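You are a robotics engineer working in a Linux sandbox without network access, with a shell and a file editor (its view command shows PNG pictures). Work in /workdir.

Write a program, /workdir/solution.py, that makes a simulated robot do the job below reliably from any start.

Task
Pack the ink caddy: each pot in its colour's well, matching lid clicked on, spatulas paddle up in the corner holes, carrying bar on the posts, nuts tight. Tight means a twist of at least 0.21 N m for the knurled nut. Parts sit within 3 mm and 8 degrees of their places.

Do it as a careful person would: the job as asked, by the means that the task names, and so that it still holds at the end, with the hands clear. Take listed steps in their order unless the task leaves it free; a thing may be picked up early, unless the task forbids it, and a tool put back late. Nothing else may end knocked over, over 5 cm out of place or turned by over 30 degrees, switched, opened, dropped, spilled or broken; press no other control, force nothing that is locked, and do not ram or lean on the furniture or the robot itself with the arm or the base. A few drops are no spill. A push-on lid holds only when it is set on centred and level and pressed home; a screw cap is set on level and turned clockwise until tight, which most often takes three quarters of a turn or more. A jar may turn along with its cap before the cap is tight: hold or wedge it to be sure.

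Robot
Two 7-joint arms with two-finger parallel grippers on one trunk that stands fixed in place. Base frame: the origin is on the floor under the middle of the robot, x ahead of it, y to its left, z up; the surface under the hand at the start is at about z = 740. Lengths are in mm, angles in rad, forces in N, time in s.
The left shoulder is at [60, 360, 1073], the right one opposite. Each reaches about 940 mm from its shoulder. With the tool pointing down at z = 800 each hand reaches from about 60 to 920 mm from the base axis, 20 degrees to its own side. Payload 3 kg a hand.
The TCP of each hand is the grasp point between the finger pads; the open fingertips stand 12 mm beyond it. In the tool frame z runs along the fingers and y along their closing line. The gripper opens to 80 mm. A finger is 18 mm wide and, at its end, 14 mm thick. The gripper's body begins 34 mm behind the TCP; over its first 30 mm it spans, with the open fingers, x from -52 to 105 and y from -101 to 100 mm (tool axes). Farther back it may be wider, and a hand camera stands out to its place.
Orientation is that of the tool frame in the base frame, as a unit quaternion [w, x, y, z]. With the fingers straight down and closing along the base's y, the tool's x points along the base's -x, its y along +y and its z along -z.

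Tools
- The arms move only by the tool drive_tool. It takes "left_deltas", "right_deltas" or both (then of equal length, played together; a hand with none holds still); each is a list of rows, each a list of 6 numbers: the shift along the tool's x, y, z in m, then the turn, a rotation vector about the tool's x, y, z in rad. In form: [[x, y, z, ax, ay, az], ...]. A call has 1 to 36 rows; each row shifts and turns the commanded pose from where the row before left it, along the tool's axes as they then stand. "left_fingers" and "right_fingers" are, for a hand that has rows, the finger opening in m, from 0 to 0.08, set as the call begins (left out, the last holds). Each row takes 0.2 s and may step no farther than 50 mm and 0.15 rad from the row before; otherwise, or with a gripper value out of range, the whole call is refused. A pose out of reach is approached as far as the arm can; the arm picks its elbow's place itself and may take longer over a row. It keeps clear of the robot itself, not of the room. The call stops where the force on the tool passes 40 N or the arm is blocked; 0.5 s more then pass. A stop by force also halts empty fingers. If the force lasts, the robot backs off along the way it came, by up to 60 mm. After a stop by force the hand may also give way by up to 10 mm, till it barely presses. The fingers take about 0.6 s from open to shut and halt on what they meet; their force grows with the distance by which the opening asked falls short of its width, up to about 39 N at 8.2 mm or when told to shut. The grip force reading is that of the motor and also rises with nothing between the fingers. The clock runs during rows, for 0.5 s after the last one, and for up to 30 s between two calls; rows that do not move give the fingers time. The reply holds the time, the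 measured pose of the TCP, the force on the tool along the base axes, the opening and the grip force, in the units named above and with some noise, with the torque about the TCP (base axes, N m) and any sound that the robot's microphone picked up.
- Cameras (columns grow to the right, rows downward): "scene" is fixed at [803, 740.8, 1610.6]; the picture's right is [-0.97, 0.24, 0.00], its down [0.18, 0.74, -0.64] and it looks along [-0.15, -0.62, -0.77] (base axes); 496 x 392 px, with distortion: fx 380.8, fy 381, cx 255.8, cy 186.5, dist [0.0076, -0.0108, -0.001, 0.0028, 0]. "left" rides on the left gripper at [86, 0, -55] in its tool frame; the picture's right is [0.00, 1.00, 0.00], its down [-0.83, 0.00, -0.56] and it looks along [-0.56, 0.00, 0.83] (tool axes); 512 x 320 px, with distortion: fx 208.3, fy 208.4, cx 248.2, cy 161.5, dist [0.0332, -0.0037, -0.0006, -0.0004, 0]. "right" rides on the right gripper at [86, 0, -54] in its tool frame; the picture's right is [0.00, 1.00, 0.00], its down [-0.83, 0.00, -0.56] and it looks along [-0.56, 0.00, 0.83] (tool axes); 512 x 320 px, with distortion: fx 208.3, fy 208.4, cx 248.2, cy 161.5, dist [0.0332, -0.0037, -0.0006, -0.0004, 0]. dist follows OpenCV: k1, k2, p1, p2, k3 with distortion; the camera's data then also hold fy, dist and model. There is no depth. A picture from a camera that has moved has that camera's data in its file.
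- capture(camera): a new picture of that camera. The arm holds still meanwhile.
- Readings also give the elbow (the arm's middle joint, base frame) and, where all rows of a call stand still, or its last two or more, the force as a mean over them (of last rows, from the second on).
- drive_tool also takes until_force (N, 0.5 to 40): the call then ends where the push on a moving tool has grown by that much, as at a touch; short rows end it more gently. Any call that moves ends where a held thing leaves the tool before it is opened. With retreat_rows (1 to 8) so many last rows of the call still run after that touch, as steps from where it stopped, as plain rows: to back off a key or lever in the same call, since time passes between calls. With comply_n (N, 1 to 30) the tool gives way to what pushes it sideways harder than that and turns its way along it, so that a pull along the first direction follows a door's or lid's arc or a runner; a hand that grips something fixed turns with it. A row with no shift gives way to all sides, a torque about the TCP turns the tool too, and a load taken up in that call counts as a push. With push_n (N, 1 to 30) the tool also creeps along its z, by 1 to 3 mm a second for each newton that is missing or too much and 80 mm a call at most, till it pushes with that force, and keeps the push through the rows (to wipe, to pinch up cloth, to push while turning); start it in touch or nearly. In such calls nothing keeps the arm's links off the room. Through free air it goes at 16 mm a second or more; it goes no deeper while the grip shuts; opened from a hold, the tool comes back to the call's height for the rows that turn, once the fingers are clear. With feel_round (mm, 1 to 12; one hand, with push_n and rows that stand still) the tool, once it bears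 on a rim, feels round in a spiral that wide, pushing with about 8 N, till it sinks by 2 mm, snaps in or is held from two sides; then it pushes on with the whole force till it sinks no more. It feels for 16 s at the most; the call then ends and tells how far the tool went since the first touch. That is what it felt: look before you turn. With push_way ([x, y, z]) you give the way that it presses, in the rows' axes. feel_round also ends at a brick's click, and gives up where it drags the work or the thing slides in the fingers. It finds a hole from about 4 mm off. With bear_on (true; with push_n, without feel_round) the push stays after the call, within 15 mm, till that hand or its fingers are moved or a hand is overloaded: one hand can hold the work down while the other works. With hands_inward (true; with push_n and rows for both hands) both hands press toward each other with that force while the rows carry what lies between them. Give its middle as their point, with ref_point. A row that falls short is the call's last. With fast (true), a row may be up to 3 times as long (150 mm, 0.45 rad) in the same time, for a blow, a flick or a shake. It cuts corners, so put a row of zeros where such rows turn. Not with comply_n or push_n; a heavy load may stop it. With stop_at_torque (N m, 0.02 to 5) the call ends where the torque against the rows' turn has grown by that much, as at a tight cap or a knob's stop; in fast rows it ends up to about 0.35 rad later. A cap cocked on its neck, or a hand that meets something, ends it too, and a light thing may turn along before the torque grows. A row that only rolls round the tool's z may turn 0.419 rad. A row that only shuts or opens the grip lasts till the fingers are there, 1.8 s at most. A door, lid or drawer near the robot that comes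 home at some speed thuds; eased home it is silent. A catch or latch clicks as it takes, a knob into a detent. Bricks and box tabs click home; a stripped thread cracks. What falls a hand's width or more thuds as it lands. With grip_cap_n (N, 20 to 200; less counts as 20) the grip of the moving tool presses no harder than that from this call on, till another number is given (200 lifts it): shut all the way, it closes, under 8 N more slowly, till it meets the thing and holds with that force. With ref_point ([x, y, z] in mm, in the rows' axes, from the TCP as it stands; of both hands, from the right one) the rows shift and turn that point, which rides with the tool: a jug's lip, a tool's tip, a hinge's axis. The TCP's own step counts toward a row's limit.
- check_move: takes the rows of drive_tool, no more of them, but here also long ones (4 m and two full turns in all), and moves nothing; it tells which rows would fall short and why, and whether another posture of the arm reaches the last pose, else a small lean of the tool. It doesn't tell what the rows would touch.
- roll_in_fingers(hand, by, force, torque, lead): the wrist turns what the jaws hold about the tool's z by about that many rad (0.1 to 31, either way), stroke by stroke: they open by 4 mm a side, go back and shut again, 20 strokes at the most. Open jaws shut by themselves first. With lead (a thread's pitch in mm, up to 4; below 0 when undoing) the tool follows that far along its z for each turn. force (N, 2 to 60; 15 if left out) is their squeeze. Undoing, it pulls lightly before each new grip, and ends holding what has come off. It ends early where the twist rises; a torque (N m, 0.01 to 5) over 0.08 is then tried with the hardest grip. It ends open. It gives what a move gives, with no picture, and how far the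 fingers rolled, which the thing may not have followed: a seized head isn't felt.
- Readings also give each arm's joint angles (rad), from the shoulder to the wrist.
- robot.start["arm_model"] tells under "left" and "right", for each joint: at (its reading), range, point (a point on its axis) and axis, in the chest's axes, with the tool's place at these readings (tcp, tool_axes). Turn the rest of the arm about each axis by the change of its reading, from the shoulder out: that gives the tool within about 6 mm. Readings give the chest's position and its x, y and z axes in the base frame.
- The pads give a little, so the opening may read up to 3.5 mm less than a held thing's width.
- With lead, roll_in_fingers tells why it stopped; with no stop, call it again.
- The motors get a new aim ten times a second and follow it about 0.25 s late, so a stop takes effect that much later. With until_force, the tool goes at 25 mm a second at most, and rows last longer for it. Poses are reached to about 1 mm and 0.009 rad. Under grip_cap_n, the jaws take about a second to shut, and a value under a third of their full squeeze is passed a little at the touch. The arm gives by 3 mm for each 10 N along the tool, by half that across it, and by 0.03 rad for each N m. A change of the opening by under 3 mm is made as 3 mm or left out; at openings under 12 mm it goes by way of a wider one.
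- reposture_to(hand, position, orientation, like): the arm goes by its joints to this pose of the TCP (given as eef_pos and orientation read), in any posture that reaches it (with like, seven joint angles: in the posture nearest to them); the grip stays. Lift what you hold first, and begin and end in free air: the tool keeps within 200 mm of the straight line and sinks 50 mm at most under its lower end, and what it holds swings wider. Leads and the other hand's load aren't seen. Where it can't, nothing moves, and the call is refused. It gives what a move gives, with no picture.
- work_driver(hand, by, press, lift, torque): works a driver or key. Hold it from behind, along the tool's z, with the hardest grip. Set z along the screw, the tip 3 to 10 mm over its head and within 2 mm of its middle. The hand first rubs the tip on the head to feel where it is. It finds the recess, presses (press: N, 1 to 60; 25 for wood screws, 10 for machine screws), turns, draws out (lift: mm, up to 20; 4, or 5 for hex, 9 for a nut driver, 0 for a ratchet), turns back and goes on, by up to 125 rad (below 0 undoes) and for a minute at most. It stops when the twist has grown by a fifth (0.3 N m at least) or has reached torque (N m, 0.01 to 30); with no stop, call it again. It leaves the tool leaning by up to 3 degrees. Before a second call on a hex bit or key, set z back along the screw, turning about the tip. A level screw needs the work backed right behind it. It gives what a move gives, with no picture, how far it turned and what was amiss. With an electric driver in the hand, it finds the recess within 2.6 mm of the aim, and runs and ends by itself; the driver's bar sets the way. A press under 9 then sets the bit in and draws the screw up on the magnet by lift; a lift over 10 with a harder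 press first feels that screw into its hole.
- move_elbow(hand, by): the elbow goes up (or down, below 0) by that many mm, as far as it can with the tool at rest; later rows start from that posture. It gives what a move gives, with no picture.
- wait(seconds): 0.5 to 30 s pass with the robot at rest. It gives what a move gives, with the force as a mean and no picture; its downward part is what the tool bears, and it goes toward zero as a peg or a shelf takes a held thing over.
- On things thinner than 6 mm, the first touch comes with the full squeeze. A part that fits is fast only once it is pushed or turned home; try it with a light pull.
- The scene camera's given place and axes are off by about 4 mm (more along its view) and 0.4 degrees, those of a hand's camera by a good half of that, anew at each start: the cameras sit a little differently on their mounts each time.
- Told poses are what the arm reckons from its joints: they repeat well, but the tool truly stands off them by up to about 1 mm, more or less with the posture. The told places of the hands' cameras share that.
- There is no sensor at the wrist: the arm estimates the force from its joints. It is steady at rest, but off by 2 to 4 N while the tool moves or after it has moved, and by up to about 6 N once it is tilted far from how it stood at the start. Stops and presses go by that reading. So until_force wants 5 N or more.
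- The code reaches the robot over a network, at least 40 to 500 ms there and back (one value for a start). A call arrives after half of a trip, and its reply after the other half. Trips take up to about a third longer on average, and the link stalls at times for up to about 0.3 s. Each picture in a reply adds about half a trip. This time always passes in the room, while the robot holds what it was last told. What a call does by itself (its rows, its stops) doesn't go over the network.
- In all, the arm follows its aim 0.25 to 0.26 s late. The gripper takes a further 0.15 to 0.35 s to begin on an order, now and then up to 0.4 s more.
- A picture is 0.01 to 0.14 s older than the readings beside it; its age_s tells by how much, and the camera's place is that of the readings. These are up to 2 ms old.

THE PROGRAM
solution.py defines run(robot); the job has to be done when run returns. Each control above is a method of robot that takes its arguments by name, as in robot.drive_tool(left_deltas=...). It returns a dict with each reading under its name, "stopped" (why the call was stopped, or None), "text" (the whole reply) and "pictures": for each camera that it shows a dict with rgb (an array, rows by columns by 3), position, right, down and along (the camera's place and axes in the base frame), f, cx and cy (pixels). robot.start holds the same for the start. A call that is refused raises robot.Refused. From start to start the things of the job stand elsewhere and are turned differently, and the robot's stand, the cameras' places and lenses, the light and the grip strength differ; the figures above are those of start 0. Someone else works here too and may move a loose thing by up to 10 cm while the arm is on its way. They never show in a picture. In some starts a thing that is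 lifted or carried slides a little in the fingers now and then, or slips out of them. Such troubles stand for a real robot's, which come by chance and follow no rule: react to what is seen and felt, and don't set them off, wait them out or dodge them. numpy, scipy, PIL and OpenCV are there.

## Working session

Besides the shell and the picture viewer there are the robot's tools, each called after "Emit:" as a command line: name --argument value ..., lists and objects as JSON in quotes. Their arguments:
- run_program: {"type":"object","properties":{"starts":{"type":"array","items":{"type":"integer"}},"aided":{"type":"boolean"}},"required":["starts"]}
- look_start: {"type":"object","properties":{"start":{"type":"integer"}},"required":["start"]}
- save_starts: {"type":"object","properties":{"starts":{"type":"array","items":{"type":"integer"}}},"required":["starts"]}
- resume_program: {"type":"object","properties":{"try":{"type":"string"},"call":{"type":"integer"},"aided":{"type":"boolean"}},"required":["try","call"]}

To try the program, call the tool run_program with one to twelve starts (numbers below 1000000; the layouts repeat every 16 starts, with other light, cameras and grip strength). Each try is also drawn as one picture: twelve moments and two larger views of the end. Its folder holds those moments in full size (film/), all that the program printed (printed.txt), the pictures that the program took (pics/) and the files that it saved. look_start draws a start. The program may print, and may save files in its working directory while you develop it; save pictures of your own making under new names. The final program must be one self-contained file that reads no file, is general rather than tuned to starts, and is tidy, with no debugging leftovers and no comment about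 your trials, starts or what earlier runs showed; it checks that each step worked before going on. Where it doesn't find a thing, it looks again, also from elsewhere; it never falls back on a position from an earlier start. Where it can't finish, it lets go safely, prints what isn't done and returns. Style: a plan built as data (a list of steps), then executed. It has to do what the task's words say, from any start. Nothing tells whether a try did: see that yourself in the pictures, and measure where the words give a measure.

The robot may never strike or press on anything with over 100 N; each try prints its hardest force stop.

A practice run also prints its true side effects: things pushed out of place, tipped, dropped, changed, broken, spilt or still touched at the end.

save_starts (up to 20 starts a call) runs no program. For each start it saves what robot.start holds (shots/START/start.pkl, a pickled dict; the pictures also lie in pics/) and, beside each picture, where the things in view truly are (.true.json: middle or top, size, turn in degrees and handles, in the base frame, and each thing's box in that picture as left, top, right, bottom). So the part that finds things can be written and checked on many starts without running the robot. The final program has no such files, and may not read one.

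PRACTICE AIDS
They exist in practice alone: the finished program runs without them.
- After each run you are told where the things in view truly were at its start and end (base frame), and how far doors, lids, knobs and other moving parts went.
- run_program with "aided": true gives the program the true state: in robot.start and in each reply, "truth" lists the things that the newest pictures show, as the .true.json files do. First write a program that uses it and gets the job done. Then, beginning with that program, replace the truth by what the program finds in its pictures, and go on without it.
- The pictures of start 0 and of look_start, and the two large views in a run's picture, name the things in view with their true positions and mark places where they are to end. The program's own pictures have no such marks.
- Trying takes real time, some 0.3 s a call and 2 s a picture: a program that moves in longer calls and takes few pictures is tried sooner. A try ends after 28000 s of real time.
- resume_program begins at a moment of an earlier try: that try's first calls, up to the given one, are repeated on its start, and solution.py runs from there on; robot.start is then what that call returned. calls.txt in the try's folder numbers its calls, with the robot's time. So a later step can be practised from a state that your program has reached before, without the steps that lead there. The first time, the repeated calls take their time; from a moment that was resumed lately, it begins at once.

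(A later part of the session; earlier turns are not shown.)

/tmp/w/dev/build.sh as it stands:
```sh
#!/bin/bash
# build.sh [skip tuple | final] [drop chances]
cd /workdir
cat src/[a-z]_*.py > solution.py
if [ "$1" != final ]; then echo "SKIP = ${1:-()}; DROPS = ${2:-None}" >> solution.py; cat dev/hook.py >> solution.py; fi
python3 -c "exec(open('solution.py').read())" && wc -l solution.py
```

```bash
cd /workdir; sed -n 331,610p src/d_job.py; cat dev/hook.py
```

```text
    def holds(self):
        return abs(self.arm.opening - self.width + 1) < 3.5 and not self.arm.emptied

    def pick(self, thing, grasp):
        arm, self.width = self.arm, grasp.way[0].width
        arm.move(backed(grasp.tool, LOOK_HEIGHT - 15), opening=loose(self.width))
        arm.drive(backed(grasp.tool, DRAW), grasp.tool, step=4.5, until_force=7)
        if arm.tool[2, 3] > grasp.tool[2, 3] + 3:
            raise Trouble(f"the hand met something above the {thing}")
        arm.shut()
        if not self.holds():
            thing.lose()
            raise Trouble(f"the fingers missed the {thing}")
        self.held, self.grip = thing, self.grip_from(arm.tool, thing, grasp.way)
        thing.packed = False
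        thing.haunts.append(thing.pose)

    def carry(self, goal):
        """Takes the held thing to the goal, low and round what stands in the way."""
        arm, terrain = self.arm, Terrain(self.bench, self.held)
        line = np.array([arm.tool[:2, 3], goal[:2, 3]])
        if self.held.kind is not BARS:
            line = terrain.route(*line, arm.shoulder)
        lengths = np.append(0, np.cumsum(norm(np.diff(line, axis=0), axis=1)))
        turn = 2 * norm(turn_of(inverse(arm.tool) @ arm.between(arm.tool, goal, [0.5])[0]))
        fractions = np.linspace(0, 1, 2 + int(max(lengths[-1] / 25, turn / 0.11)))
        path = arm.between(arm.tool, goal, fractions)
        for tool, fraction in zip(path, fractions):
            tool[:3, 3] = *(np.interp(fraction * lengths[-1], lengths, axis) for axis in line.T), 0
        load = np.vstack([apply(self.grip, self.held.shape.edges[:, 0]), hand_points(self.width)])
        heights = HEADROOM - terrain.gaps(np.array([apply(tool, load) for tool in path]))
        heights[-1] = max(heights[-1], goal[2, 3])
        heights[0] = max(heights[0], arm.tool[2, 3])
        rows_off = np.abs(np.subtract.outer(*[range(len(path))] * 2))
        heights = (heights - 30 * (rows_off - 1).clip(0)).max(axis=1)
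        path = [raised(tool, height) for tool, height in zip(path, heights)]
        arm.move(path[0], step=30)
        arm.expect_no(arm.follow(path[1:]))
        arm.move(goal, step=10, until_force=12)

    def aim(self, place, turn, probe):
        """Looks and corrects until the held thing hangs over its place, off it by the probe's shift."""
        arm, thing = self.arm, self.held
        for _ in range(4):
            view = arm.look()
            self.measure_grip(view)
            thing.pose = arm.tool @ self.grip
            if place.on and not self.bench.measure_caddy(view):
                raise Trouble("the caddy is not where it was")
            cost, turn = self.placing(arm, thing, self.grip, self.width, place._replace(turns=[(0, turn)]))
            if not np.isfinite(cost):
                raise Trouble(f"the {thing} has shifted too far in the fingers")
            shift = apply(upright(0, 0, 0, heading(arm.tool)), (*probe, place.entry + HOVER))
            hover = pose(shift) @ self.goal(thing, place, turn) @ inverse(self.grip)
            change = inverse(arm.tool) @ hover
            arm.move(hover, step=20)
            if norm(change[:3, 3]) < 5 and norm(turn_of(change)) < 0.05:
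                return
        raise Trouble(f"the {thing} does not keep still in the fingers")

    def insert(self, place):
        """Carries the held thing to a place and lowers it until it bears there; returns its pose."""
        arm, thing = self.arm, self.held
        cost, turn = self.placing(arm, thing, self.grip, self.width, place)
        if not np.isfinite(cost):
            raise Trouble(f"the {thing} cannot be set down as it is held")
        thing.haunts.append(self.goal(thing, place, turn))
        self.carry(raised(thing.haunts[-1] @ inverse(self.grip), place.entry + HOVER))
        allowed = min(place.entry / 2, 5) if place.entry else HOVER
        for probe in PROBES if place.entry else PROBES[:2]:
            self.aim(place, turn, probe)
            goal, hover = self.goal(thing, place, turn), arm.tool
            touched = arm.lower(place.entry + HOVER + 8, step=3)
            if not self.holds():
                raise Trouble(f"the {thing} has slipped out of the fingers")
            if place.entry and abs((arm.tool @ self.grip - goal)[2, 3]) > 1.5:
                self.measure_grip(arm.look())
            if touched and (arm.tool @ self.grip - goal)[2, 3] < allowed:
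                return goal
            arm.move(raised(arm.tool, hover[2, 3] - arm.tool[2, 3]), step=20)
        raise Trouble(f"the {thing} does not go into its place")

    def let_go(self, frame):
        thing, self.held = self.held, None
        thing.pose = frame
        self.arm.drive(opening=max(loose(self.width), self.arm.opening))
        self.arm.move(backed(self.arm.tool, DRAW), backed(self.arm.tool, LOOK_HEIGHT), within=15, step=25)

    def confirm(self, thing, place):
        """Looks whether a thing that was let go stands as it should."""
        bench, view = self.bench, self.arm.look()
        thing.packed = place.on is not None
        if thing.packed:
            bench.measure_caddy(view)
        goal = thing.pose
        guesses = [goal]
        if not thing.packed and tilt_of(goal) < 65 * DEG:
            guesses = [upright(*place.frame[:3, 3], yaw_of(goal))]
        found = bench.measure(thing, guesses, [view], 2.5 if thing.packed else 12.5)
        if found.support < (0.7 if thing.packed else 1) * thing.kind.sure:
            thing.lose()
            raise Trouble(f"the {thing} is not where it was let go")
        thing.pose = found.pose
        miss = (found.pose - goal)[:3, 3] / (6, 6, 3)
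        if thing.packed and (norm(miss) > 1 or tilt_of(found.pose) > 8 * DEG):
            thing.packed = False
            raise Trouble(f"the {thing} does not sit right")

    def set_down(self, place):
        thing = self.held
        self.let_go(self.insert(place))
        self.confirm(thing, place)

    def fetch(self, thing, place):
        """Gets a thing into a hand that can take it to the place, or to a free one if that is None.

        Where no grasp serves, it is first set down elsewhere. Returns the place.
        """
        for _ in range(6):
            self.hunt()
            choice = next(filter(None, self.choices(thing, place)), None)
            if not choice:
                raise Trouble(f"the {thing} cannot be gripped where it is")
            grasp, target = self.approach(thing, choice[0]), choice[1]
            if grasp:
                self.pick(thing, grasp)
                if place is None or target is place:
                    return target
                self.set_down(target)
        raise Trouble(f"the {thing} cannot be fetched")

    def recover(self):
        """After trouble: frees the hand, setting down what it holds, and lifts it clear."""
        arm, thing = self.arm, self.held
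        arm.drive()
        if thing and self.holds():
            thing.pose = arm.tool @ self.grip
            places = [place for place in self.free_places(thing)
                      if self.placing(arm, thing, self.grip, self.width, place)[0] < SQUEEZE_COST]
            for place in places[:3]:
                with suppress(Trouble):
                    if self.held and self.holds():
                        return self.set_down(place)
        if self.held:
            if self.holds():
                arm.lower(arm.tool[2, 3] - TABLE_Z)
            self.held, thing.pose = None, arm.tool @ self.grip
            thing.lose()
        arm.drive(opening=max(arm.opening, self.width) + 5)
        arm.rise(TRAVEL_Z)

    # ------------------------------------------------------------ the steps

    def lay_aside(self, bar, _):
        """Moves the bar away from the caddy while the hand can still get at it."""
        self.hunt()
        if self.bench.caddy.distance(apply(bar.pose, BAR.edges[:, 0])).min() < 90:
            self.seat(bar, None)

    def seat(self, thing, place):
        self.set_down(self.fetch(thing, place))

    def click_on(self, lid, place):
        """Sets a lid on its pot and presses it home with the shut fingers."""
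        self.fetch(lid, place)
        arm = self.arm
        arm.clicked = False
        self.set_down(place)
        tips = apply(arm.tool, hand_points(0))
        tip = tips[tips[:, 2] < tips[:, 2].min() + 0.5].mean(axis=0)
        above = pose(apply(lid.pose, (0, 0, 19)) - tip) @ arm.tool
        for force in (30, 34):
            if not arm.clicked:
                arm.shut()
                arm.move(raised(above, 20), above)
                arm.lower(35, force, step=2)
                arm.drive(raised(arm.tool, 50), step=25)
        if not arm.clicked:
            lid.packed = False
            raise Trouble(f"the {lid} does not click on")

    def spin(self, seated, by, **options):
        """Rolls a nut on its stud; as the hand drifts in that, it is then centred anew."""
        arm = self.arm
        turned, stop = arm.roll(by, lead=np.copysign(NUT_PITCH, by), **options)
        if arm.opening > self.width + 5:
            arm.move(tool_pose(seated[:3, 3] + 19 * UP, heading(arm.tool)), step=10)
        return turned, stop

    def screw_on(self, nut, place):
        """Sets a nut on its stud and turns it down until it is tight."""
        self.fetch(nut, place)
        seated = raised(self.insert(place), NUT_SEAT - place.frame[2, 3])
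        total, stop = 0, ""
        for _ in range(14):
            if not stop:
                turned, stop = self.spin(seated, 2 * np.pi, force=15, torque=0.3)
                total += turned
        if "nothing" in stop:
            raise Trouble("the nut has come off its stud")
        if "torque" not in stop or total * NUT_PITCH / (2 * np.pi) < 5:
            for _ in range(10):
                self.spin(seated, -2 * np.pi, force=30, torque=0.5)
                if self.holds():
                    raise Trouble("the nut does not run down its stud")
            self.let_go(seated)
            raise Impasse("a nut is stuck on its stud")
        self.spin(seated, 0.8, force=60, torque=0.4)
        self.let_go(seated)
        try:
            self.confirm(nut, place)
        except Trouble as trouble:
            raise Impasse(trouble) from None

    def plan(self):
        """The job as a list of steps."""
        bench, caddy = self.bench, self.bench.caddy
        bar = bench.all_of(BARS)[0]
        pairs = sorted(zip(bench.all_of(POTS), bench.all_of(LIDS)),
                       key=lambda pair: apply(caddy.pose, (*self.wells[pair[0].colour], 0))[1])

        def socket(at, foot, mouth, turns=ANY_WAY, coaxial=False):
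            return Place(caddy, pose((*at, foot)), mouth - foot, turns, coaxial)

        def paired(kind, seats):
            things, spots = bench.all_of(kind), apply(caddy.pose, [(*seat, 0) for seat in seats])
            ways = [[0 if thing.pose is None else norm(thing.pose[:3, 3] - spot) ** 2 for thing in things]
                    for spot in spots]
            order = sorted(zip(*linear_sum_assignment(ways)), key=lambda pair: spots[pair[0], 1])
            return [(things[j], seats[i]) for i, j in order]

        return [
            Step(0, self.lay_aside, bar, None),
            *[Step(1, self.seat, pot, socket(self.wells[pot.colour], FLOOR, DECK)) for pot, _ in pairs],
            *[Step(2, self.click_on, lid, Place(pot, pose(LID_SEAT * UP), 8, ANY_WAY)) for pot, lid in pairs[::-1]],
            *[Step(3, self.seat, spatula, socket(hole, FLOOR, DECK, LENGTHWISE_FIRST))
              for spatula, hole in paired(SPATULAS, HOLES)],
            Step(4, self.seat, bar, socket((0, 0), SHOULDER, STUD_TIP, LENGTHWISE)),
            *[Step(5, self.screw_on, nut, socket(post, STUD_TIP - 3, STUD_TIP, coaxial=True))
              for nut, post in paired(NUTS, POSTS)[::-1]],
        ]

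    def attempt(self, step):
        """Tries a step twice; returns the trouble if it fails both times."""
        for _ in range(2):
            try:
                return step.action(step.thing, step.place)
            except Trouble as error:
                trouble = error
                self.recover()
                self.follow_caddy()
        return trouble

    def execute(self, steps):
        """Does the steps stage by stage, coming back to those that failed."""
        for stage in sorted({step.stage for step in steps}):
            pending = [step for step in steps if step.stage == stage]
            for _ in range(3):
                troubles = [self.attempt(step) for step in pending]
                pending = [step for step, trouble in zip(pending, troubles) if trouble]
            if pending and pending[0].place:
                raise next(filter(None, troubles))


def run(robot):
    packer = Packer(robot)
    try:
        packer.survey()
        packer.execute(packer.plan())
    except (Trouble, Impasse, robot.Refused) as trouble:
        print("Giving up:", trouble)
        with suppress(robot.Refused):
            packer.recover()
    packer.arm.rise(TRAVEL_Z + 80)
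    undone = [str(thing) for thing in packer.bench.things if not thing.packed]
    print("Not done: " + ", ".join(undone) if undone else "The caddy is packed.")


# ======== development hooks
import pickle as _pickle, time as _time, traceback as _tb
np.set_printoptions(precision=1, suppress=True, linewidth=220)
_trace = []; REPLAY = False; _armed = [False, 0]; _cases = []; _dropped = set()
def _say(*a):
    _trace.append(' '.join(str(x) for x in a))
def _P(f):
    if f is None: return 'None'
    return f"[{f[0,3]:.1f} {f[1,3]:.1f} {f[2,3]:.1f} y{yaw_of(f)/DEG:.1f} t{tilt_of(f)/DEG:.1f}]"
class _Tap:
    def __init__(s, robot):
        s.robot = robot; s.start = robot.start; s.Refused = robot.Refused; s.log = [('start', {}, robot.start)]; s.t = robot.start['t']; s.t0 = _time.time()
    def __getattr__(s, name):
        def call(**kw):
            if name == 'drive_tool' and _armed[0] and 'until_force' not in kw: _armed[0] -= 1; go = not _armed[0]
            else: go = False
            if go:
                _armed[0] = 0; h = 'left' if 'left_deltas' in kw else 'right'; rows = kw[h + '_deltas']; k = _rng.randint(min(1, len(rows) - 1), max(2, len(rows) - 1))
                if k: r = call(**{h + '_deltas': rows[:k]})
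                if k and r['stopped']: return r
                r = call(**{h + '_deltas': (rows[k:k + 3] + [[0.] * 6])[:3], h + '_fingers': (_armed[1] + 4) / 1000})
                _say('!! INDUCED DROP'); return {**r, 'stopped': 'the held thing left the tool', 'text': 'the held thing left the tool'}
            r = getattr(s.robot, name)(**kw); s.log.append((name, kw, r))
            if name != 'capture' and name != 'check_move':
                s.t = r['t']; h = kw.get('hand') or ('left' if 'left_deltas' in kw else 'right')
                extra = [l for l in r['text'].split('\n') if not l.startswith(('stops so far', 'left_', 'right_', 't:', 'chest', 'truth', 'left joints', 'right joints'))]
                opts = ' '.join(f"{k.split('_')[-1]}={v:.3g}" for k, v in kw.items() if 'deltas' not in k and k not in ('hand', 'push_way', 'position', 'orientation', 'like'))
                w, x, y, z = r[h + '_orientation']; T = pose(r[h + '_eef_pos'], Rotation.from_quat([x, y, z, w]).as_rotvec()) @ FINGERS_DOWN
                _say(f"    #{len(s.log)-1} t{r['t']:.0f} {h[0]} n{len(kw.get(h+'_deltas', []))} {_P(T)} F{r[h+'_contact_force']} o{r[h+'_opening']} {opts} {' '.join(extra).replace('; the commanded pose now lies on the row' + chr(39) + 's line, as far along as the tool got', '')[:260]}")
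            else:
                _say(f"    #{len(s.log)-1} {name} {kw.get('camera', '')}")
            return r
        return call
def _wrap(cls, name, before=None, after=None):
    f = getattr(cls, name)
    def g(self, *a, **k):
        if before: _say(before(self, *a, **k))
        r = f(self, *a, **k)
        if after: _say(after(self, r, *a, **k))
        return r
    setattr(cls, name, g)
_fit = fit; _fits = []
def fit(*a, **k):
    r = _fit(*a, **k); _fits.append(r); del _fits[:-5]; return r
def _init(self, *a):
    Exception.__init__(self, *a); _say('!! TROUBLE', *a)
Trouble.__init__ = _init
for _n in ('lay_aside', 'seat', 'click_on', 'screw_on'):
    _wrap(Packer, _n, before=lambda s, t, p, n=_n: f"== {n} {t} {_P(t.pose)}")
_wrap(Packer, 'hunt', before=lambda s: f"  hunt {[str(t) for t in s.bench.missing()]}", after=lambda s, r: f"  hunted {[str(t) for t in s.bench.missing()]}")
_wrap(Bench, 'trace_caddy', after=lambda s, r, v: f'!! TRACED {r} {_P(s.caddy.pose)}')
_wrap(Packer, 'recover', before=lambda s: "  recover")
_wrap(Packer, 'survey', after=lambda s, r: f"caddy {_P(s.bench.caddy.pose)} board {_P(s.bench.board.pose)} " + ' '.join(f"{t} {_P(t.pose)}" for t in s.bench.things))
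_wrap(Packer, 'pick', before=lambda s, t, g: f"  pick {t} {g.arm.side} cost {g.cost:.1f} {g.way[0].middle} {g.way[1:]} {_P(g.tool @ FINGERS_DOWN)}")
_wrap(Packer, 'set_down', before=lambda s, p: f"  set_down {_P(p.frame)}")
_wrap(Packer, 'insert', after=lambda s, r, p: f"  inserted d{(s.arm.tool @ s.grip)[:3,3] - r[:3,3]}")
_wrap(Packer, 'confirm', after=lambda s, r, t, p: f"  confirmed")
_mg = Packer.measure_grip
def _measure_grip(s, v):
    g = s.grip
    try: _mg(s, v)
    finally:
        d = s.grip @ inverse(g); _say(f"  grip {s.held} d{d[:3,3]} r{turn_of(d)/DEG} foot{s.grip[:3,3]} s", *[f"{f.support:.2f}" for f in _fits[-4:]], _fits[-1].count)
Packer.measure_grip = _measure_grip
_wrap(Bench, 'measure_caddy', after=lambda s, r, v: f"  caddy {r} {_P(_fits[-1].pose)} s{_fits[-1].support:.2f} n{_fits[-1].count}")
_ms = Bench.measure
def _measure(s, t, guesses, views, span=5.0):
    r = _ms(s, t, guesses, views, span)
    if t.pose is not None: _say(f"  measure {t} {_P(r.pose)} d{r.pose[:3,3] - guesses[0][:3,3]} s{r.support:.2f} n{r.count}")
    elif r.support > 0.7 * t.kind.sure: _say(f"  spot {t.kind.name} {_P(r.pose)} s{r.support:.2f} n{r.count}")
    return r
Bench.measure = _measure
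_wrap(Thing, 'lose', before=lambda t: f"!! LOST {t} {_P(t.pose)}")
_look = Arm.look
def _look2(s):
    v = _look(s); v.i = len(_tap.log) - 1; return v
Arm.look = _look2
_rum = Bench.rummage
def _rummage(b, t, views, at):
    r = _rum(b, t, views, at); m = middle_of(t.shape, r[0].pose)
    if not _cases or _cases[-1]['call'] != views[0].i:
        _cases.append(dict(call=views[0].i, at=at, views=[v.i for v in views], things=[(t.pose, t.packed, list(t.haunts) or None) for t in b.things], caddy=b.caddy.pose, board=b.board.pose, fixtures=[(len(f.shape.edges), f.pose) for f in b.fixtures]))
    _say(f"  rummage {t} #{views[0].i} at {at[:2]} mid {m} t{tilt_of(r[0].pose)/DEG:.0f}", *[f"{f.support:.2f}" for f in r[:3]], '| other', *[f"{f.support:.2f}" for f in r if norm(middle_of(t.shape, f.pose) - m) > 15][:1]); return r
Bench.rummage = _rummage
_ref = Bench.refine; _refs = []
def _refine(*a):
    _refs.append(_ref(*a)); return _refs[-1]
Bench.refine = _refine
_wrap(Packer, 'pin_down', before=lambda s, t, f: _refs.clear() or '  pin_down', after=lambda s, r, t, f: f"  pinned {t} {_P(t.pose)} " + ' '.join(f"{x.support:.2f}/t{tilt_of(x.pose)/DEG:.0f}" for x in _refs))
Impasse.__init__ = _init
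if DROPS:
    _carry = Packer.carry
    def _carry2(s, goal):
        if id(s.held) not in _dropped and _rng.rand() < DROPS.get(s.held.kind.name, 0):
            _dropped.add(id(s.held)); _armed[:] = 1 + (_rng.rand() < .88), s.width
        _carry(s, goal)
    Packer.carry = _carry2
    def _execute(s, steps):
        for step in steps:
            if step.thing in s.bench.things and (not step.place or step.place.on in s.bench.things + [s.bench.caddy]):
                try:
                    if s.attempt(step) and s.attempt(step): _say('!! FAILED', step.thing); print('failed', step.thing)
                except Impasse as e:
                    print(e); s.recover()
                    for t in s.bench.missing(): s.bench.things.remove(t)
    Packer.execute = _execute
if SKIP:
    _plan = Packer.plan
    Packer.plan = lambda s: [x for x in _plan(s) if x.stage not in SKIP]
_run = run
def run(robot):
    global _tap, _rng
    _tap = _Tap(robot); _rng = np.random.RandomState(int(robot.start['pictures']['scene']['rgb'].sum()) % 100000)
    try:
        _run(_tap)
    except Exception:
        _say(_tb.format_exc()); print(_tb.format_exc()[-500:])
    finally:
        print('real', round(_time.time() - _tap.t0), 'cpu', round(_time.process_time()), 'troubles', sum(l.startswith('!!') for l in _trace))
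        if not REPLAY:
            open('trace.txt', 'w').write('\n'.join(_trace) + '\n')
            slim = [(n, kw, {**r, 'pictures': {c: {k: v for k, v in p.items() if k != 'rgb'} for c, p in r.get('pictures', {}).items()}}) for n, kw, r in _tap.log]
            _pickle.dump(_cases, open('cases.pkl', 'wb')); _pickle.dump(slim, open('log.pkl', 'wb'))
```

```bash
cd /workdir; dev/build.sh final; ls dev; cat dev/tr.sh; cat dev/t_lying.py; ls runs | tail -15; python3 dev/drops.py . 016_start143 2>&1 | head -40
```

```text
1684 solution.py
ba.py
base0.py
build.sh
cam.py
crop.py
drops.py
f.sh
found.pkl
he.pkl
hook.py
joints.py
lab.py
mont.py
mounts.pkl
pics.py
replay.py
sect.py
shots.py
smoke.py
stats.py
sub.py
t_b.py
t_bar.py
t_cad.py
t_cad2.py
t_cal.py
t_cmd.py
t_cmd2.py
t_coarse.py
t_dbg.py
t_det.py
t_det2.py
t_dims.py
t_dims2.py
t_lying.py
t_och.py
t_plan.py
t_route.py
t_rum.py
t_rum2.py
t_sp.py
t_sp2.py
t_sp3.py
t_stock.py
tags.py
tr.sh
views.pkl
x_survey.py
#!/bin/bash
# tr.sh run... : troubles with their step
for r in "$@"; do echo "=== $r"; grep -n '^!!\|^==' runs/$r/trace.txt | cut -c1-100 | awk '/!!/{if(p!="")print p; p=""; print; next}{p=$0}' | head -${N:-40}; done
"""plans for every dropped thing that was found in the stored cases (found poses are cached)"""
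exec(open('dev/t_plan.py').read().replace("__name__=='__main__'","False"))
exec(open('dev/t_rum.py').read().replace("__name__=='__main__'","False").replace("exec(open('dev/lab.py').read())",""))
cache=pickle.load(open('dev/found.pkl','rb')) if os.path.exists('dev/found.pkl') else {}
for a in sys.argv[1:]:
    n,calls,what=a.split(':'); run=[x for x in sorted(os.listdir('runs')) if x.endswith('start'+n)][-1]; r=Run(run)
    for c in pickle.load(open(f'runs/{run}/cases.pkl','rb')):
        if str(c['call']) not in calls.split(','): continue
        b,views=load(r,c); t=[t for t in b.missing() if what in str(t) and t.last_seen is not None][-1]
        key=(run,c['call'],what)
        if key not in cache: cache[key]=b.rummage(t,views,c['at'])[0].pose; pickle.dump(cache,open('dev/found.pkl','wb'))
        t.pose=untwisted(cache[key]) if t.kind.round else cache[key]
        p=Packer(r.stub); p.bench=b; p.wells=dict(zip(['pink','black','green','blue','yellow','red'],WELLS))
        steps=[s for s in p.plan() if s.thing is t and (s.place or os.environ.get('ASIDE'))]; step=steps[0]
        if t.kind is SPATULAS:
            holes=[h for h in HOLES if not any(x.packed and norm(x.pose[:2,3]-apply(b.caddy.pose,(*h,0))[:2])<5 for x in b.all_of(SPATULAS))]
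            step=step._replace(place=step.place._replace(frame=pose((*min(holes,key=lambda h:norm(apply(b.caddy.pose,(*h,0))-t.pose[:3,3])),FLOOR))))
        t0=time.time(); where=P(t.pose); print(n,c['call'],where,simulate(p,step)[0],f"{time.time()-t0:.0f}s",flush=True)
        if os.environ.get('WHY'):
            t.pose=untwisted(cache[key]) if t.kind.round else cache[key]; rows={}
            for bound,ways in p.styles(t):
                hold=ways[0][0]
                for w in ways:
                    tool=p.grasp_tool(t,*w); pts=apply(tool,hand_points(loose(hold.width))); n_f=2*len(finger_points(loose(hold.width)))
                    room=b.clearance(pts[None],t)[0]; gap=b.floor_gap(pts).min(); cr=t.distance(apply(tool,HAND_BODY)).min(); sp=max(a.spare_reach(tool) for a in p.arms)
                    sc=min(room-2,gap-.7,cr-4,sp); k=(hold.middle,hold.width)
                    if sc>rows.get(k,(-99,))[0]: rows[k]=(sc,f"way{w[1:]} lean{lean_of(tool)/DEG:.0f} room {room:.1f} (fingers {b.clearance(pts[None,:n_f],t)[0]:.1f}) gap {gap:.1f} self {cr:.1f} spare {sp:.0f}")
            for k,v in rows.items(): print('    ',k,v[1])
            print('     places',len(p.free_places(t)))
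015_start140
015_start141
015_start142
016_start143
016_start144
016_start145
016_start146
016_start147
016_start148
016_start149
016_start150
016_start151
016_start152
016_start153
016_start154
143 L185 black pot #106:0.58 PIN [424 133 741 t0] 0.59 pick(c0 l0) > OK
143 L344 red lid #196:0.69 PIN [467 41 748 t20] 0.65 pick(c9 l19) > OK
143 L419 black lid #243:0.56 PIN [503 -137 750 t0] 0.64 pick(c0 l0) > OK
143 L495 yellow lid #290:0.65 PIN [726 -21 805 t131] 0.61 pick(c2 l7) via !is_not_where_it_was_le #327:0.82 PIN [653 -182 765 t179] 0.82 pick(c21 l52) via !arm_does_not_reach_its via !arm_does_not_reach_its via !arm_does_not_reach_its via !is_not_where_it_was_le . PIN [619 -165 765 t179] 0.81 !cannot_be_fetched FAILED
143 L737 pink lid #436:0.67 PIN [770 -161 751 t0] 0.72 pick(c0 l0) > OK
143 L844 spatula #501:0.71 PIN [737 -164 757 t77] 0.74 pick(c33 l10) via pick(c28 l55) > !is_not_where_it_was via !arm_does_not_reach_its via AGAIN
143 L972 spatula REAL #581:0.65 PIN [612 -246 758 t90] 0.67 pick(c28 l13) via pick(c19 l2) via pick(c16 l2) via pick(c16 l2) via pick(c16 l1) via pick(c16 l1) via !cannot_be_fetched pick(c16 l2) via pick(c16 l3) via pick(c16 l3) via pick(c106 l34) > OK
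143 L1288 spatula #768:0.66 PIN [457 -308 745 t89] 0.73 pick(c32 l34) > OK
143 L1363 spatula #812:0.64 PIN [663 288 757 t74] 0.64 pick(c46 l19) via pick(c36 l51) > OK
143 L1603 carrying bar #966:0.73 PIN [462 -21 739 t3] 0.67 !cannot_be_gripped_wher** FAILED
143 L1717 nut #1034:0.78 PIN [667 -54 792 t179] 0.79 !cannot_be_fetched !cannot_be_gripped_wher* FAILED
```

```bash
cd /workdir; cat dev/f.sh; dev/f.sh 016_start143 495,690 170 | grep -v "capture\|caddy True" | head -150
```

```text
#!/bin/bash
sed -n "$2p" runs/$1/trace.txt | sed 's/^ *//; s/stopped in row \([0-9]*\) ([a-z]* hand): the force on the tool changed by as much as was asked/TOUCH\1/; s/\[ */[/g; s/  */ /g' | sed "s/hardest press of.*//" | cut -c1-${3:-230}
!! TROUBLE the right arm was stopped: the held thing left the tool
recover
#283 t626 r n1 [691.8 13.5 836.7 y33.4 t0.4] F[0.6, 2.0, 1.0] o57.7 
!! LOST yellow lid [692.9 13.7 821.8 y33.4 t0.2]
#284 t627 r n1 [691.9 13.6 836.8 y33.4 t0.4] F[0.6, 1.9, 0.9] o62.8 fingers=0.0627 
#285 t629 r n5 [692.3 14.2 912.0 y33.4 t0.4] F[-1.2, 1.2, -0.2] o62.8 
#286 t634 r n15 [398.4 -558.3 1052.4 y-30.3 t0.4] F[1.4, 1.3, 1.1] o62.8 
#287 t638 l n13 [651.3 61.2 974.8 y-26.8 t6.4] F[1.0, -1.4, 0.1] o79.6 fingers=0.08 
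== click_on yellow lid None
hunt ['yellow lid']
#289 t641 l n8 [692.5 14.9 992.2 y26.4 t6.0] F[0.8, 1.2, -1.2] o79.6 fingers=0.08 
#291 t646 l n14 [692.1 13.6 992.4 y-73.9 t6.0] F[0.1, -0.3, -2.2] o79.6 fingers=0.08 
#293 t650 l n14 [691.9 13.7 992.2 y-173.8 t6.4] F[-0.6, 0.6, 0.4] o79.6 fingers=0.08 
measure pink lid [765.0 -161.7 751.7 y0.0 t0.0] d[-1.8 1.1 -0. ] s0.64 n138
measure nut [508.3 -39.2 751.5 y0.0 t0.0] d[-0.7 0.7 -0. ] s0.58 n72
rummage yellow lid #290 at [692.9 13.7] mid [720.9 -19. 800.6] t48 0.65 0.65 0.40 | other 0.37
pin_down
#295 t662 l n28 [398.7 559.9 1049.0 y30.1 t0.5] F[1.6, -1.3, -2.2] o79.6 
#296 t666 r n14 [698.5 -30.9 913.3 y-62.1 t13.5] F[0.7, 0.9, -0.1] o79.6 fingers=0.08 
#298 t671 r n13 [697.7 -29.5 911.4 y27.5 t5.9] F[0.4, 0.7, -0.3] o79.6 fingers=0.08 
#300 t675 r n14 [699.1 -29.6 911.8 y121.7 t13.6] F[0.6, 0.2, -0.3] o79.6 fingers=0.08 
pinned yellow lid [726.8 -21.8 805.0 y164.7 t131.3] 0.61/t131 0.61/t131 0.28/t26 0.32/t35 0.32/t24
hunted []
#302 t704 r n7 [720.8 -20.6 912.6 y164.9 t3.6] F[1.1, 1.9, 0.5] o74.5 fingers=0.075 
#303 t706 r n5 [720.8 -20.8 873.6 y164.8 t3.6] F[1.3, 1.4, 1.1] o74.5 force=12 
measure yellow lid [725.9 -21.8 805.3 y163.5 t134.8] d[-0.9 -0. 0.3] s0.54 n88
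measure pink lid [766.3 -162.8 751.7 y0.0 t0.0] d[1.4 -1.1 -0. ] s0.69 n48
pick yellow lid right cost 2.2 (0, 0, 6.5) (0, -128, 0) [721.5 -20.5 808.7 y163.5 t6.8]
#305 t709 r n1 [720.4 -20.0 859.1 y163.4 t6.1] F[-0.3, 0.3, -0.5] o62.8 fingers=0.063 
#306 t713 r n16 [719.8 -21.2 807.3 y163.3 t7.1] F[1.9, 0.2, -0.4] o62.8 force=7 
#307 t715 r n1 [719.8 -21.3 807.5 y163.3 t7.1] F[1.9, 0.1, -0.3] o52.6 n=60 fingers=0 
set_down [627.5 -163.6 752.0 y0.0 t0.0]
#308 t716 r n1 [720.1 -20.4 835.2 y163.3 t7.0] F[-0.4, 1.1, -1.3] o52.6 
#309 t720 r n12 [630.2 -166.6 805.2 y139.8 t37.8] F[-1.1, 1.5, -1.3] o52.6 
#310 t721 r n1 [630.1 -166.5 795.2 y140.0 t37.6] F[-0.5, 0.8, -1.8] o52.6 force=12 
grip yellow lid d[-0.4 0.1 0.2] r[-0. -0. -0.1] foot[3.9 0.1 3.4] s 0.43 0.43 0.41 0.43 71
#312 t722 r n1 [629.8 -167.6 796.3 y139.7 t37.9] F[-2.3, 0.3, -0.7] o52.6 
#313 t725 r n8 [630.6 -167.8 784.7 y139.7 t37.9] F[-1.5, 1.5, -0.2] o52.6 force=7 TOUCH7
inserted d[0.4 -1.1 0.6]
#314 t726 r n1 [630.5 -167.6 784.7 y139.7 t37.9] F[-1.6, 1.7, -0.3] o62.4 fingers=0.063 
#315 t728 r n7 [630.0 -167.2 849.9 y139.7 t37.8] F[-0.7, -0.6, -2.1] o62.4 
measure yellow lid [625.8 -154.8 778.9 y137.6 t88.9] d[-6.6 13. -0.1] s0.16 n105
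!! LOST yellow lid [632.4 -167.7 779.0 y140.0 t90.0]
!! TROUBLE the yellow lid is not where it was let go
recover
#317 t730 r n1 [630.1 -167.1 849.7 y139.7 t37.9] F[-0.6, -0.6, -2.0] o62.4 
#318 t731 r n1 [630.1 -167.1 849.7 y139.7 t37.9] F[-0.6, -0.5, -2.1] o67.5 fingers=0.0674 
#319 t733 r n5 [630.1 -166.6 912.4 y139.6 t37.8] F[-0.9, -0.1, -1.5] o67.5 
#320 t739 r n24 [398.9 -560.7 1049.0 y-30.1 t0.3] F[0.1, 1.5, 0.7] o67.5 
#321 t743 l n13 [650.7 59.9 976.0 y-26.9 t6.1] F[0.2, -0.3, 0.4] o79.6 fingers=0.08 
== click_on yellow lid None
hunt ['yellow lid']
#323 t748 l n13 [401.7 559.9 1049.2 y29.8 t0.2] F[-0.1, 1.1, -0.7] o79.6 
#324 t750 r n7 [498.3 -338.9 1120.1 y0.1 t0.4] F[1.3, -0.5, -0.9] o67.5 
#325 t755 r n0 [499.9 -340.0 1119.7 y0.0 t0.4] F[-0.6, 1.3, 0.2] o67.5 
#326 t757 r n7 [627.2 -162.5 993.4 y-35.8 t5.8] F[-1.0, 0.5, -0.1] o79.6 fingers=0.08 
#328 t761 r n14 [625.9 -164.5 992.1 y64.0 t5.6] F[0.2, 1.8, 0.9] o79.6 fingers=0.08 
#330 t766 r n14 [626.0 -164.0 992.3 y164.2 t6.0] F[-0.9, 0.4, 0.6] o79.6 fingers=0.08 
measure blue lid [749.9 -264.5 751.5 y0.0 t0.0] d[0.2 0.2 -0. ] s0.79 n69
measure pink lid [766.8 -163.0 751.6 y0.0 t0.0] d[0.4 -0.2 -0. ] s0.73 n139
measure nut [509.5 -40.1 751.5 y0.0 t0.0] d[1.2 -0.9 -0. ] s0.78 n72
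measure spatula [642.2 -340.0 752.1 y-0.4 t0.0] d[-0.4 -0.2 -0. ] s0.68 n119
measure spatula [567.6 -339.4 752.1 y-1.0 t0.1] d[-0.2 0.3 0.1] s0.70 n211
rummage yellow lid #327 at [627.5 -163.6] mid [653.7 -182.2 759.2] t180 0.82 0.82 0.29 | other 0.29
pin_down
#332 t772 r n8 [652.5 -181.4 911.8 y111.2 t5.6] F[0.5, 1.1, -0.2] o79.6 fingers=0.08 
#334 t777 r n14 [652.7 -182.0 912.2 y16.8 t5.8] F[0.9, 1.2, -1.3] o79.6 fingers=0.08 
#336 t781 r n13 [652.7 -182.5 911.7 y-73.1 t5.9] F[1.9, 2.1, 1.2] o79.6 fingers=0.08 
pinned yellow lid [653.6 -182.3 765.9 y144.4 t179.5] 0.82/t180 0.82/t180
hunted []
#338 t805 r n8 [652.7 -181.7 912.8 y-75.7 t52.2] F[-1.3, -0.5, -0.8] o75.7 fingers=0.075 
#339 t809 r n9 [651.9 -182.7 833.3 y-75.7 t52.2] F[-0.3, 0.2, -1.2] o75.7 force=12 
measure yellow lid [654.0 -183.0 765.7 y112.7 t175.6] d[0.4 -0.7 -0.1] s0.82 n83
hunt []
hunted []
#341 t832 r n5 [652.9 -182.8 912.5 y-77.5 t52.7] F[-1.5, -0.6, -1.5] o75.7 fingers=0.075 
#342 t836 r n9 [652.7 -182.6 834.4 y-77.6 t52.2] F[-1.2, -1.4, -1.7] o75.7 force=12 
measure yellow lid [653.9 -183.0 765.7 y116.8 t175.8] d[-0.1 -0.1 -0.1] s0.83 n83
pick yellow lid right cost 21.0 (0, 0, 6.5) (190, -132, 0) [653.8 -182.6 769.4 y-73.5 t52.2]
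#344 t839 r n1 [652.0 -182.9 819.6 y-73.6 t52.3] F[-0.2, -0.8, -0.7] o62.4 fingers=0.063 
#345 t842 r n15 [653.0 -182.4 769.0 y-73.6 t52.3] F[-1.7, -2.1, -1.6] o62.4 force=7 
#346 t844 r n1 [652.9 -182.4 768.7 y-73.3 t52.3] F[-1.0, 0.3, 0.3] o52.6 n=60 fingers=0 
set_down [582.5 -178.6 752.0 y0.0 t0.0]
#347 t846 r n1 [652.2 -182.0 784.2 y-73.3 t52.3] F[-1.5, 1.4, -2.3] o52.6 
#348 t851 r n19 [572.2 -178.7 802.9 y0.0 t41.6] F[0.6, -0.1, -0.4] o52.6 
#349 t852 r n3 [572.4 -179.0 802.6 y-0.1 t41.5] F[1.5, -0.1, 1.0] o52.6 force=12 right hand out of reach, approached as far as the arm can: row 1 (row 1: joint 6 at its e
#350 t853 r n1 [572.4 -178.7 801.1 y-0.1 t41.5] F[1.4, 1.1, 0.7] o52.6 right hand out of reach, approached as far as the arm can: row 1 (row 1: joint 6 at its end (1 is a
#351 t854 r n1 [572.2 -178.5 799.4 y-0.1 t41.5] F[1.7, 0.2, -0.3] o52.6 right hand out of reach, approached as far as the arm can: row 1 (row 1: joint 6 at its end (1 is 
!! TROUBLE the right arm does not reach its pose
recover
#352 t855 r n1 [572.2 -178.5 799.4 y-0.1 t41.5] F[1.7, 0.3, -0.3] o52.6 
set_down [582.5 -178.6 752.0 y0.0 t0.0]
#353 t857 r n1 [572.1 -178.7 801.6 y-0.1 t41.5] F[1.7, 0.5, -0.8] o52.6 
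#354 t858 r n1 [571.1 -178.3 804.2 y-0.1 t41.9] F[1.8, 0.9, -1.3] o52.6 
#355 t859 r n3 [571.1 -178.3 804.1 y-0.1 t41.9] F[1.8, 0.9, -1.3] o52.6 force=12 right hand out of reach, approached as far as the arm can: row 1 (row 1: joint 6 at its e
#356 t860 r n1 [571.1 -178.3 801.2 y-0.1 t41.9] F[0.1, 0.0, -1.0] o52.6 right hand out of reach, approached as far as the arm can: row 1 (row 1: joint 6 at its end (1 is 
#357 t862 r n1 [571.3 -177.5 798.5 y0.1 t41.8] F[1.2, 0.3, -0.4] o52.6 right hand out of reach, approached as far as the arm can: row 1 (row 1: joint 6 at its end (1 is a
!! TROUBLE the right arm does not reach its pose
set_down [552.5 -178.6 752.0 y0.0 t0.0]
#358 t863 r n1 [571.0 -178.1 801.8 y0.2 t41.8] F[0.9, -0.5, -0.3] o52.6 
#359 t864 r n2 [563.4 -178.2 803.2 y0.1 t41.3] F[1.1, 1.4, -1.2] o52.6 right hand out of reach, approached as far as the arm can: row 1 (row 1: joint 6 at its end (1 is a
#360 t865 r n4 [559.7 -177.6 801.7 y-0.4 t41.3] F[2.0, 1.0, -1.2] o52.6 force=12 right hand out of reach, approached as far as the arm can: row 2 (row 2: joint 6 at its e
#361 t866 r n1 [558.6 -177.6 801.7 y-0.4 t41.3] F[1.3, -1.5, -0.4] o52.6 right hand out of reach, approached as far as the arm can: row 1 (row 1: joint 6 at its end (1 is
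#362 t868 r n1 [557.6 -176.9 800.4 y-0.4 t41.3] F[1.7, -0.2, 0.4] o52.6 right hand out of reach, approached as far as the arm can: row 1 (row 1: joint 6 at its end (1 is 
!! TROUBLE the right arm does not reach its pose
set_down [582.5 -163.6 752.0 y0.0 t0.0]
#363 t869 r n1 [557.9 -177.0 802.5 y-0.4 t41.3] F[0.6, 0.2, -1.0] o52.6 
#364 t870 r n1 [571.0 -163.9 801.9 y0.2 t41.7] F[0.7, 1.9, -1.2] o52.6 
#365 t872 r n3 [571.9 -164.3 790.1 y-0.4 t42.1] F[0.0, -1.5, -0.6] o52.6 force=12 
grip yellow lid d[-0.2 0.1 -0.2] r[-0. -0.1 -0.3] foot[-3. 0.1 1.2] s 0.79 0.79 0.82 0.81 59
#367 t874 r n1 [572.0 -163.4 790.2 y0.0 t41.8] F[0.3, 0.8, -0.4] o52.6 
#368 t876 r n8 [571.8 -163.4 781.7 y0.0 t41.8] F[1.6, -0.3, 0.2] o52.6 force=7 right hand out of reach, approached as far as the arm can: row 5 (row 5: joint 6 at its end
#369 t876 r n1 [571.8 -163.8 790.5 y0.0 t41.8] F[0.0, 0.7, -0.8] o52.6 
grip yellow lid d[-0. 0. -0.] r[-0. -0. -0.1] foot[-3.1 0.2 1.2] s 0.79 0.79 0.80 0.81 59
#371 t878 r n1 [572.9 -163.5 790.3 y-0.5 t41.8] F[1.1, 0.4, 0.0] o52.6 
#372 t881 r n8 [572.7 -162.9 778.6 y-0.7 t41.7] F[1.6, 1.0, -0.4] o52.6 force=7 right hand out of reach, approached as far as the arm can: row 7 (row 7: joint 6 at its en
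inserted d[0.7 1.3 0.4]
#373 t882 r n1 [572.1 -162.1 777.4 y-0.5 t41.5] F[1.3, 1.1, -0.2] o62.8 fingers=0.063 
#374 t884 r n7 [572.4 -161.9 842.4 y-0.5 t41.5] F[-0.1, 0.7, -1.1] o62.8 
measure yellow lid [588.8 -167.8 778.9 y1.8 t88.7] d[12.8 -4.2 -0.1] s0.25 n103
!! LOST yellow lid [576.0 -163.6 779.0 y0.0 t90.0]
!! TROUBLE the yellow lid is not where it was let go
#376 t886 r n1 [572.5 -161.8 842.3 y-0.5 t41.6] F[-0.1, 0.7, -1.0] o67.9 fingers=0.0678 
#377 t888 r n5 [572.9 -162.0 912.2 y-0.5 t41.5] F[1.4, 0.6, -0.6] o67.9 
#378 t891 r n11 [398.8 -559.7 1050.0 y-29.9 t0.4] F[1.2, 0.8, -1.2] o67.9 
#379 t895 l n13 [652.0 63.0 976.6 y-26.6 t6.0] F[1.7, -1.5, -0.3] o79.6 fingers=0.08 
== click_on yellow lid None
hunt ['yellow lid']
#381 t900 l n13 [402.1 559.2 1049.9 y29.5 t0.0] F[-0.1, 1.4, 1.0] o79.6 
#382 t902 r n7 [500.1 -339.7 1120.3 y-0.3 t0.4] F[0.4, 1.2, 0.9] o67.9 
#383 t907 r n0 [499.8 -340.4 1120.3 y-0.1 t0.3] F[1.7, 1.3, 0.2] o67.9 
#384 t910 r n6 [581.6 -163.8 992.6 y-34.4 t5.8] F[0.7, 1.7, -0.2] o79.6 fingers=0.08 
#386 t915 r n14 [581.9 -163.2 992.1 y65.7 t6.3] F[1.0, 1.3, -0.3] o79.6 fingers=0.08 
#388 t919 r n14 [581.6 -163.5 991.9 y165.8 t6.2] F[1.7, 1.0, -1.4] o79.6 fingers=0.08 
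measure blue lid [749.5 -264.6 751.5 y0.0 t0.0] d[-0.3 -0.1 -0.1] s0.77 n69
measure pink lid [766.6 -163.0 751.6 y0.0 t0.0] d[-0.1 0. -0. ] s0.70 n70
measure nut [509.6 -40.3 751.5 y0.0 t0.0] d[0. -0.2 -0. ] s0.76 n144
measure spatula [642.6 -340.4 752.1 y0.7 t0.1] d[0.4 -0.4 -0. ] s0.66 n111
measure spatula [567.8 -339.7 752.1 y-0.3 t0.1] d[0.2 -0.3 -0. ] s0.70 n238
rummage yellow lid #385 at [582.5 -163.6] mid [619.8 -165.1 758.4] t180 0.84 0.84 0.30 | other 0.30
pin_down
#390 t927 r n8 [618.8 -164.7 912.8 y114.1 t5.7] F[1.1, 2.0, 0.4] o79.6 fingers=0.08 
#392 t931 r n14 [618.2 -165.1 912.0 y19.1 t6.0] F[0.7, 1.2, -0.8] o79.6 fingers=0.08 
#394 t935 r n13 [618.9 -164.6 911.8 y-70.8 t5.8] F[1.0, 0.8, 0.4] o79.6 fingers=0.08 
pinned yellow lid [619.7 -165.3 765.7 y174.4 t179.7] 0.81/t180 0.81/t180
hunted []
#396 t959 r n8 [618.7 -165.3 912.4 y-75.6 t52.4] F[-0.3, -0.2, -0.6] o74.9 fingers=0.075 
#397 t963 r n9 [618.7 -165.1 834.2 y-75.7 t52.2] F[-1.4, -0.6, -0.9] o74.9 force=12 
measure yellow lid [619.9 -166.0 765.6 y112.7 t177.0] d[0.1 -0.7 -0.1] s0.82 n83
hunt []
```

```bash
cd /workdir; ls runs | sed 's/_start.*//' | sort | uniq -c | tr '\n' ' '; echo; python3 dev/drops.py . $(ls runs | grep '^01[345]') 2>&1 | cut -c1-200 | head -120
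```

```text
      1 002       1 003       1 004       1 005       1 006       1 007       4 008       4 009       6 010      12 011      10 012       1 013      10 014      12 015      12 016 
Traceback (most recent call last):
  File "/workdir/dev/drops.py", line 3, in <module>
    L=open(f'runs/{run}/trace.txt').read().split('\n'); out=None
      ~~~~^^^^^^^^^^^^^^^^^^^^^^^^^
FileNotFoundError: [Errno 2] No such file or directory: 'runs/013_start104/trace.txt'
```

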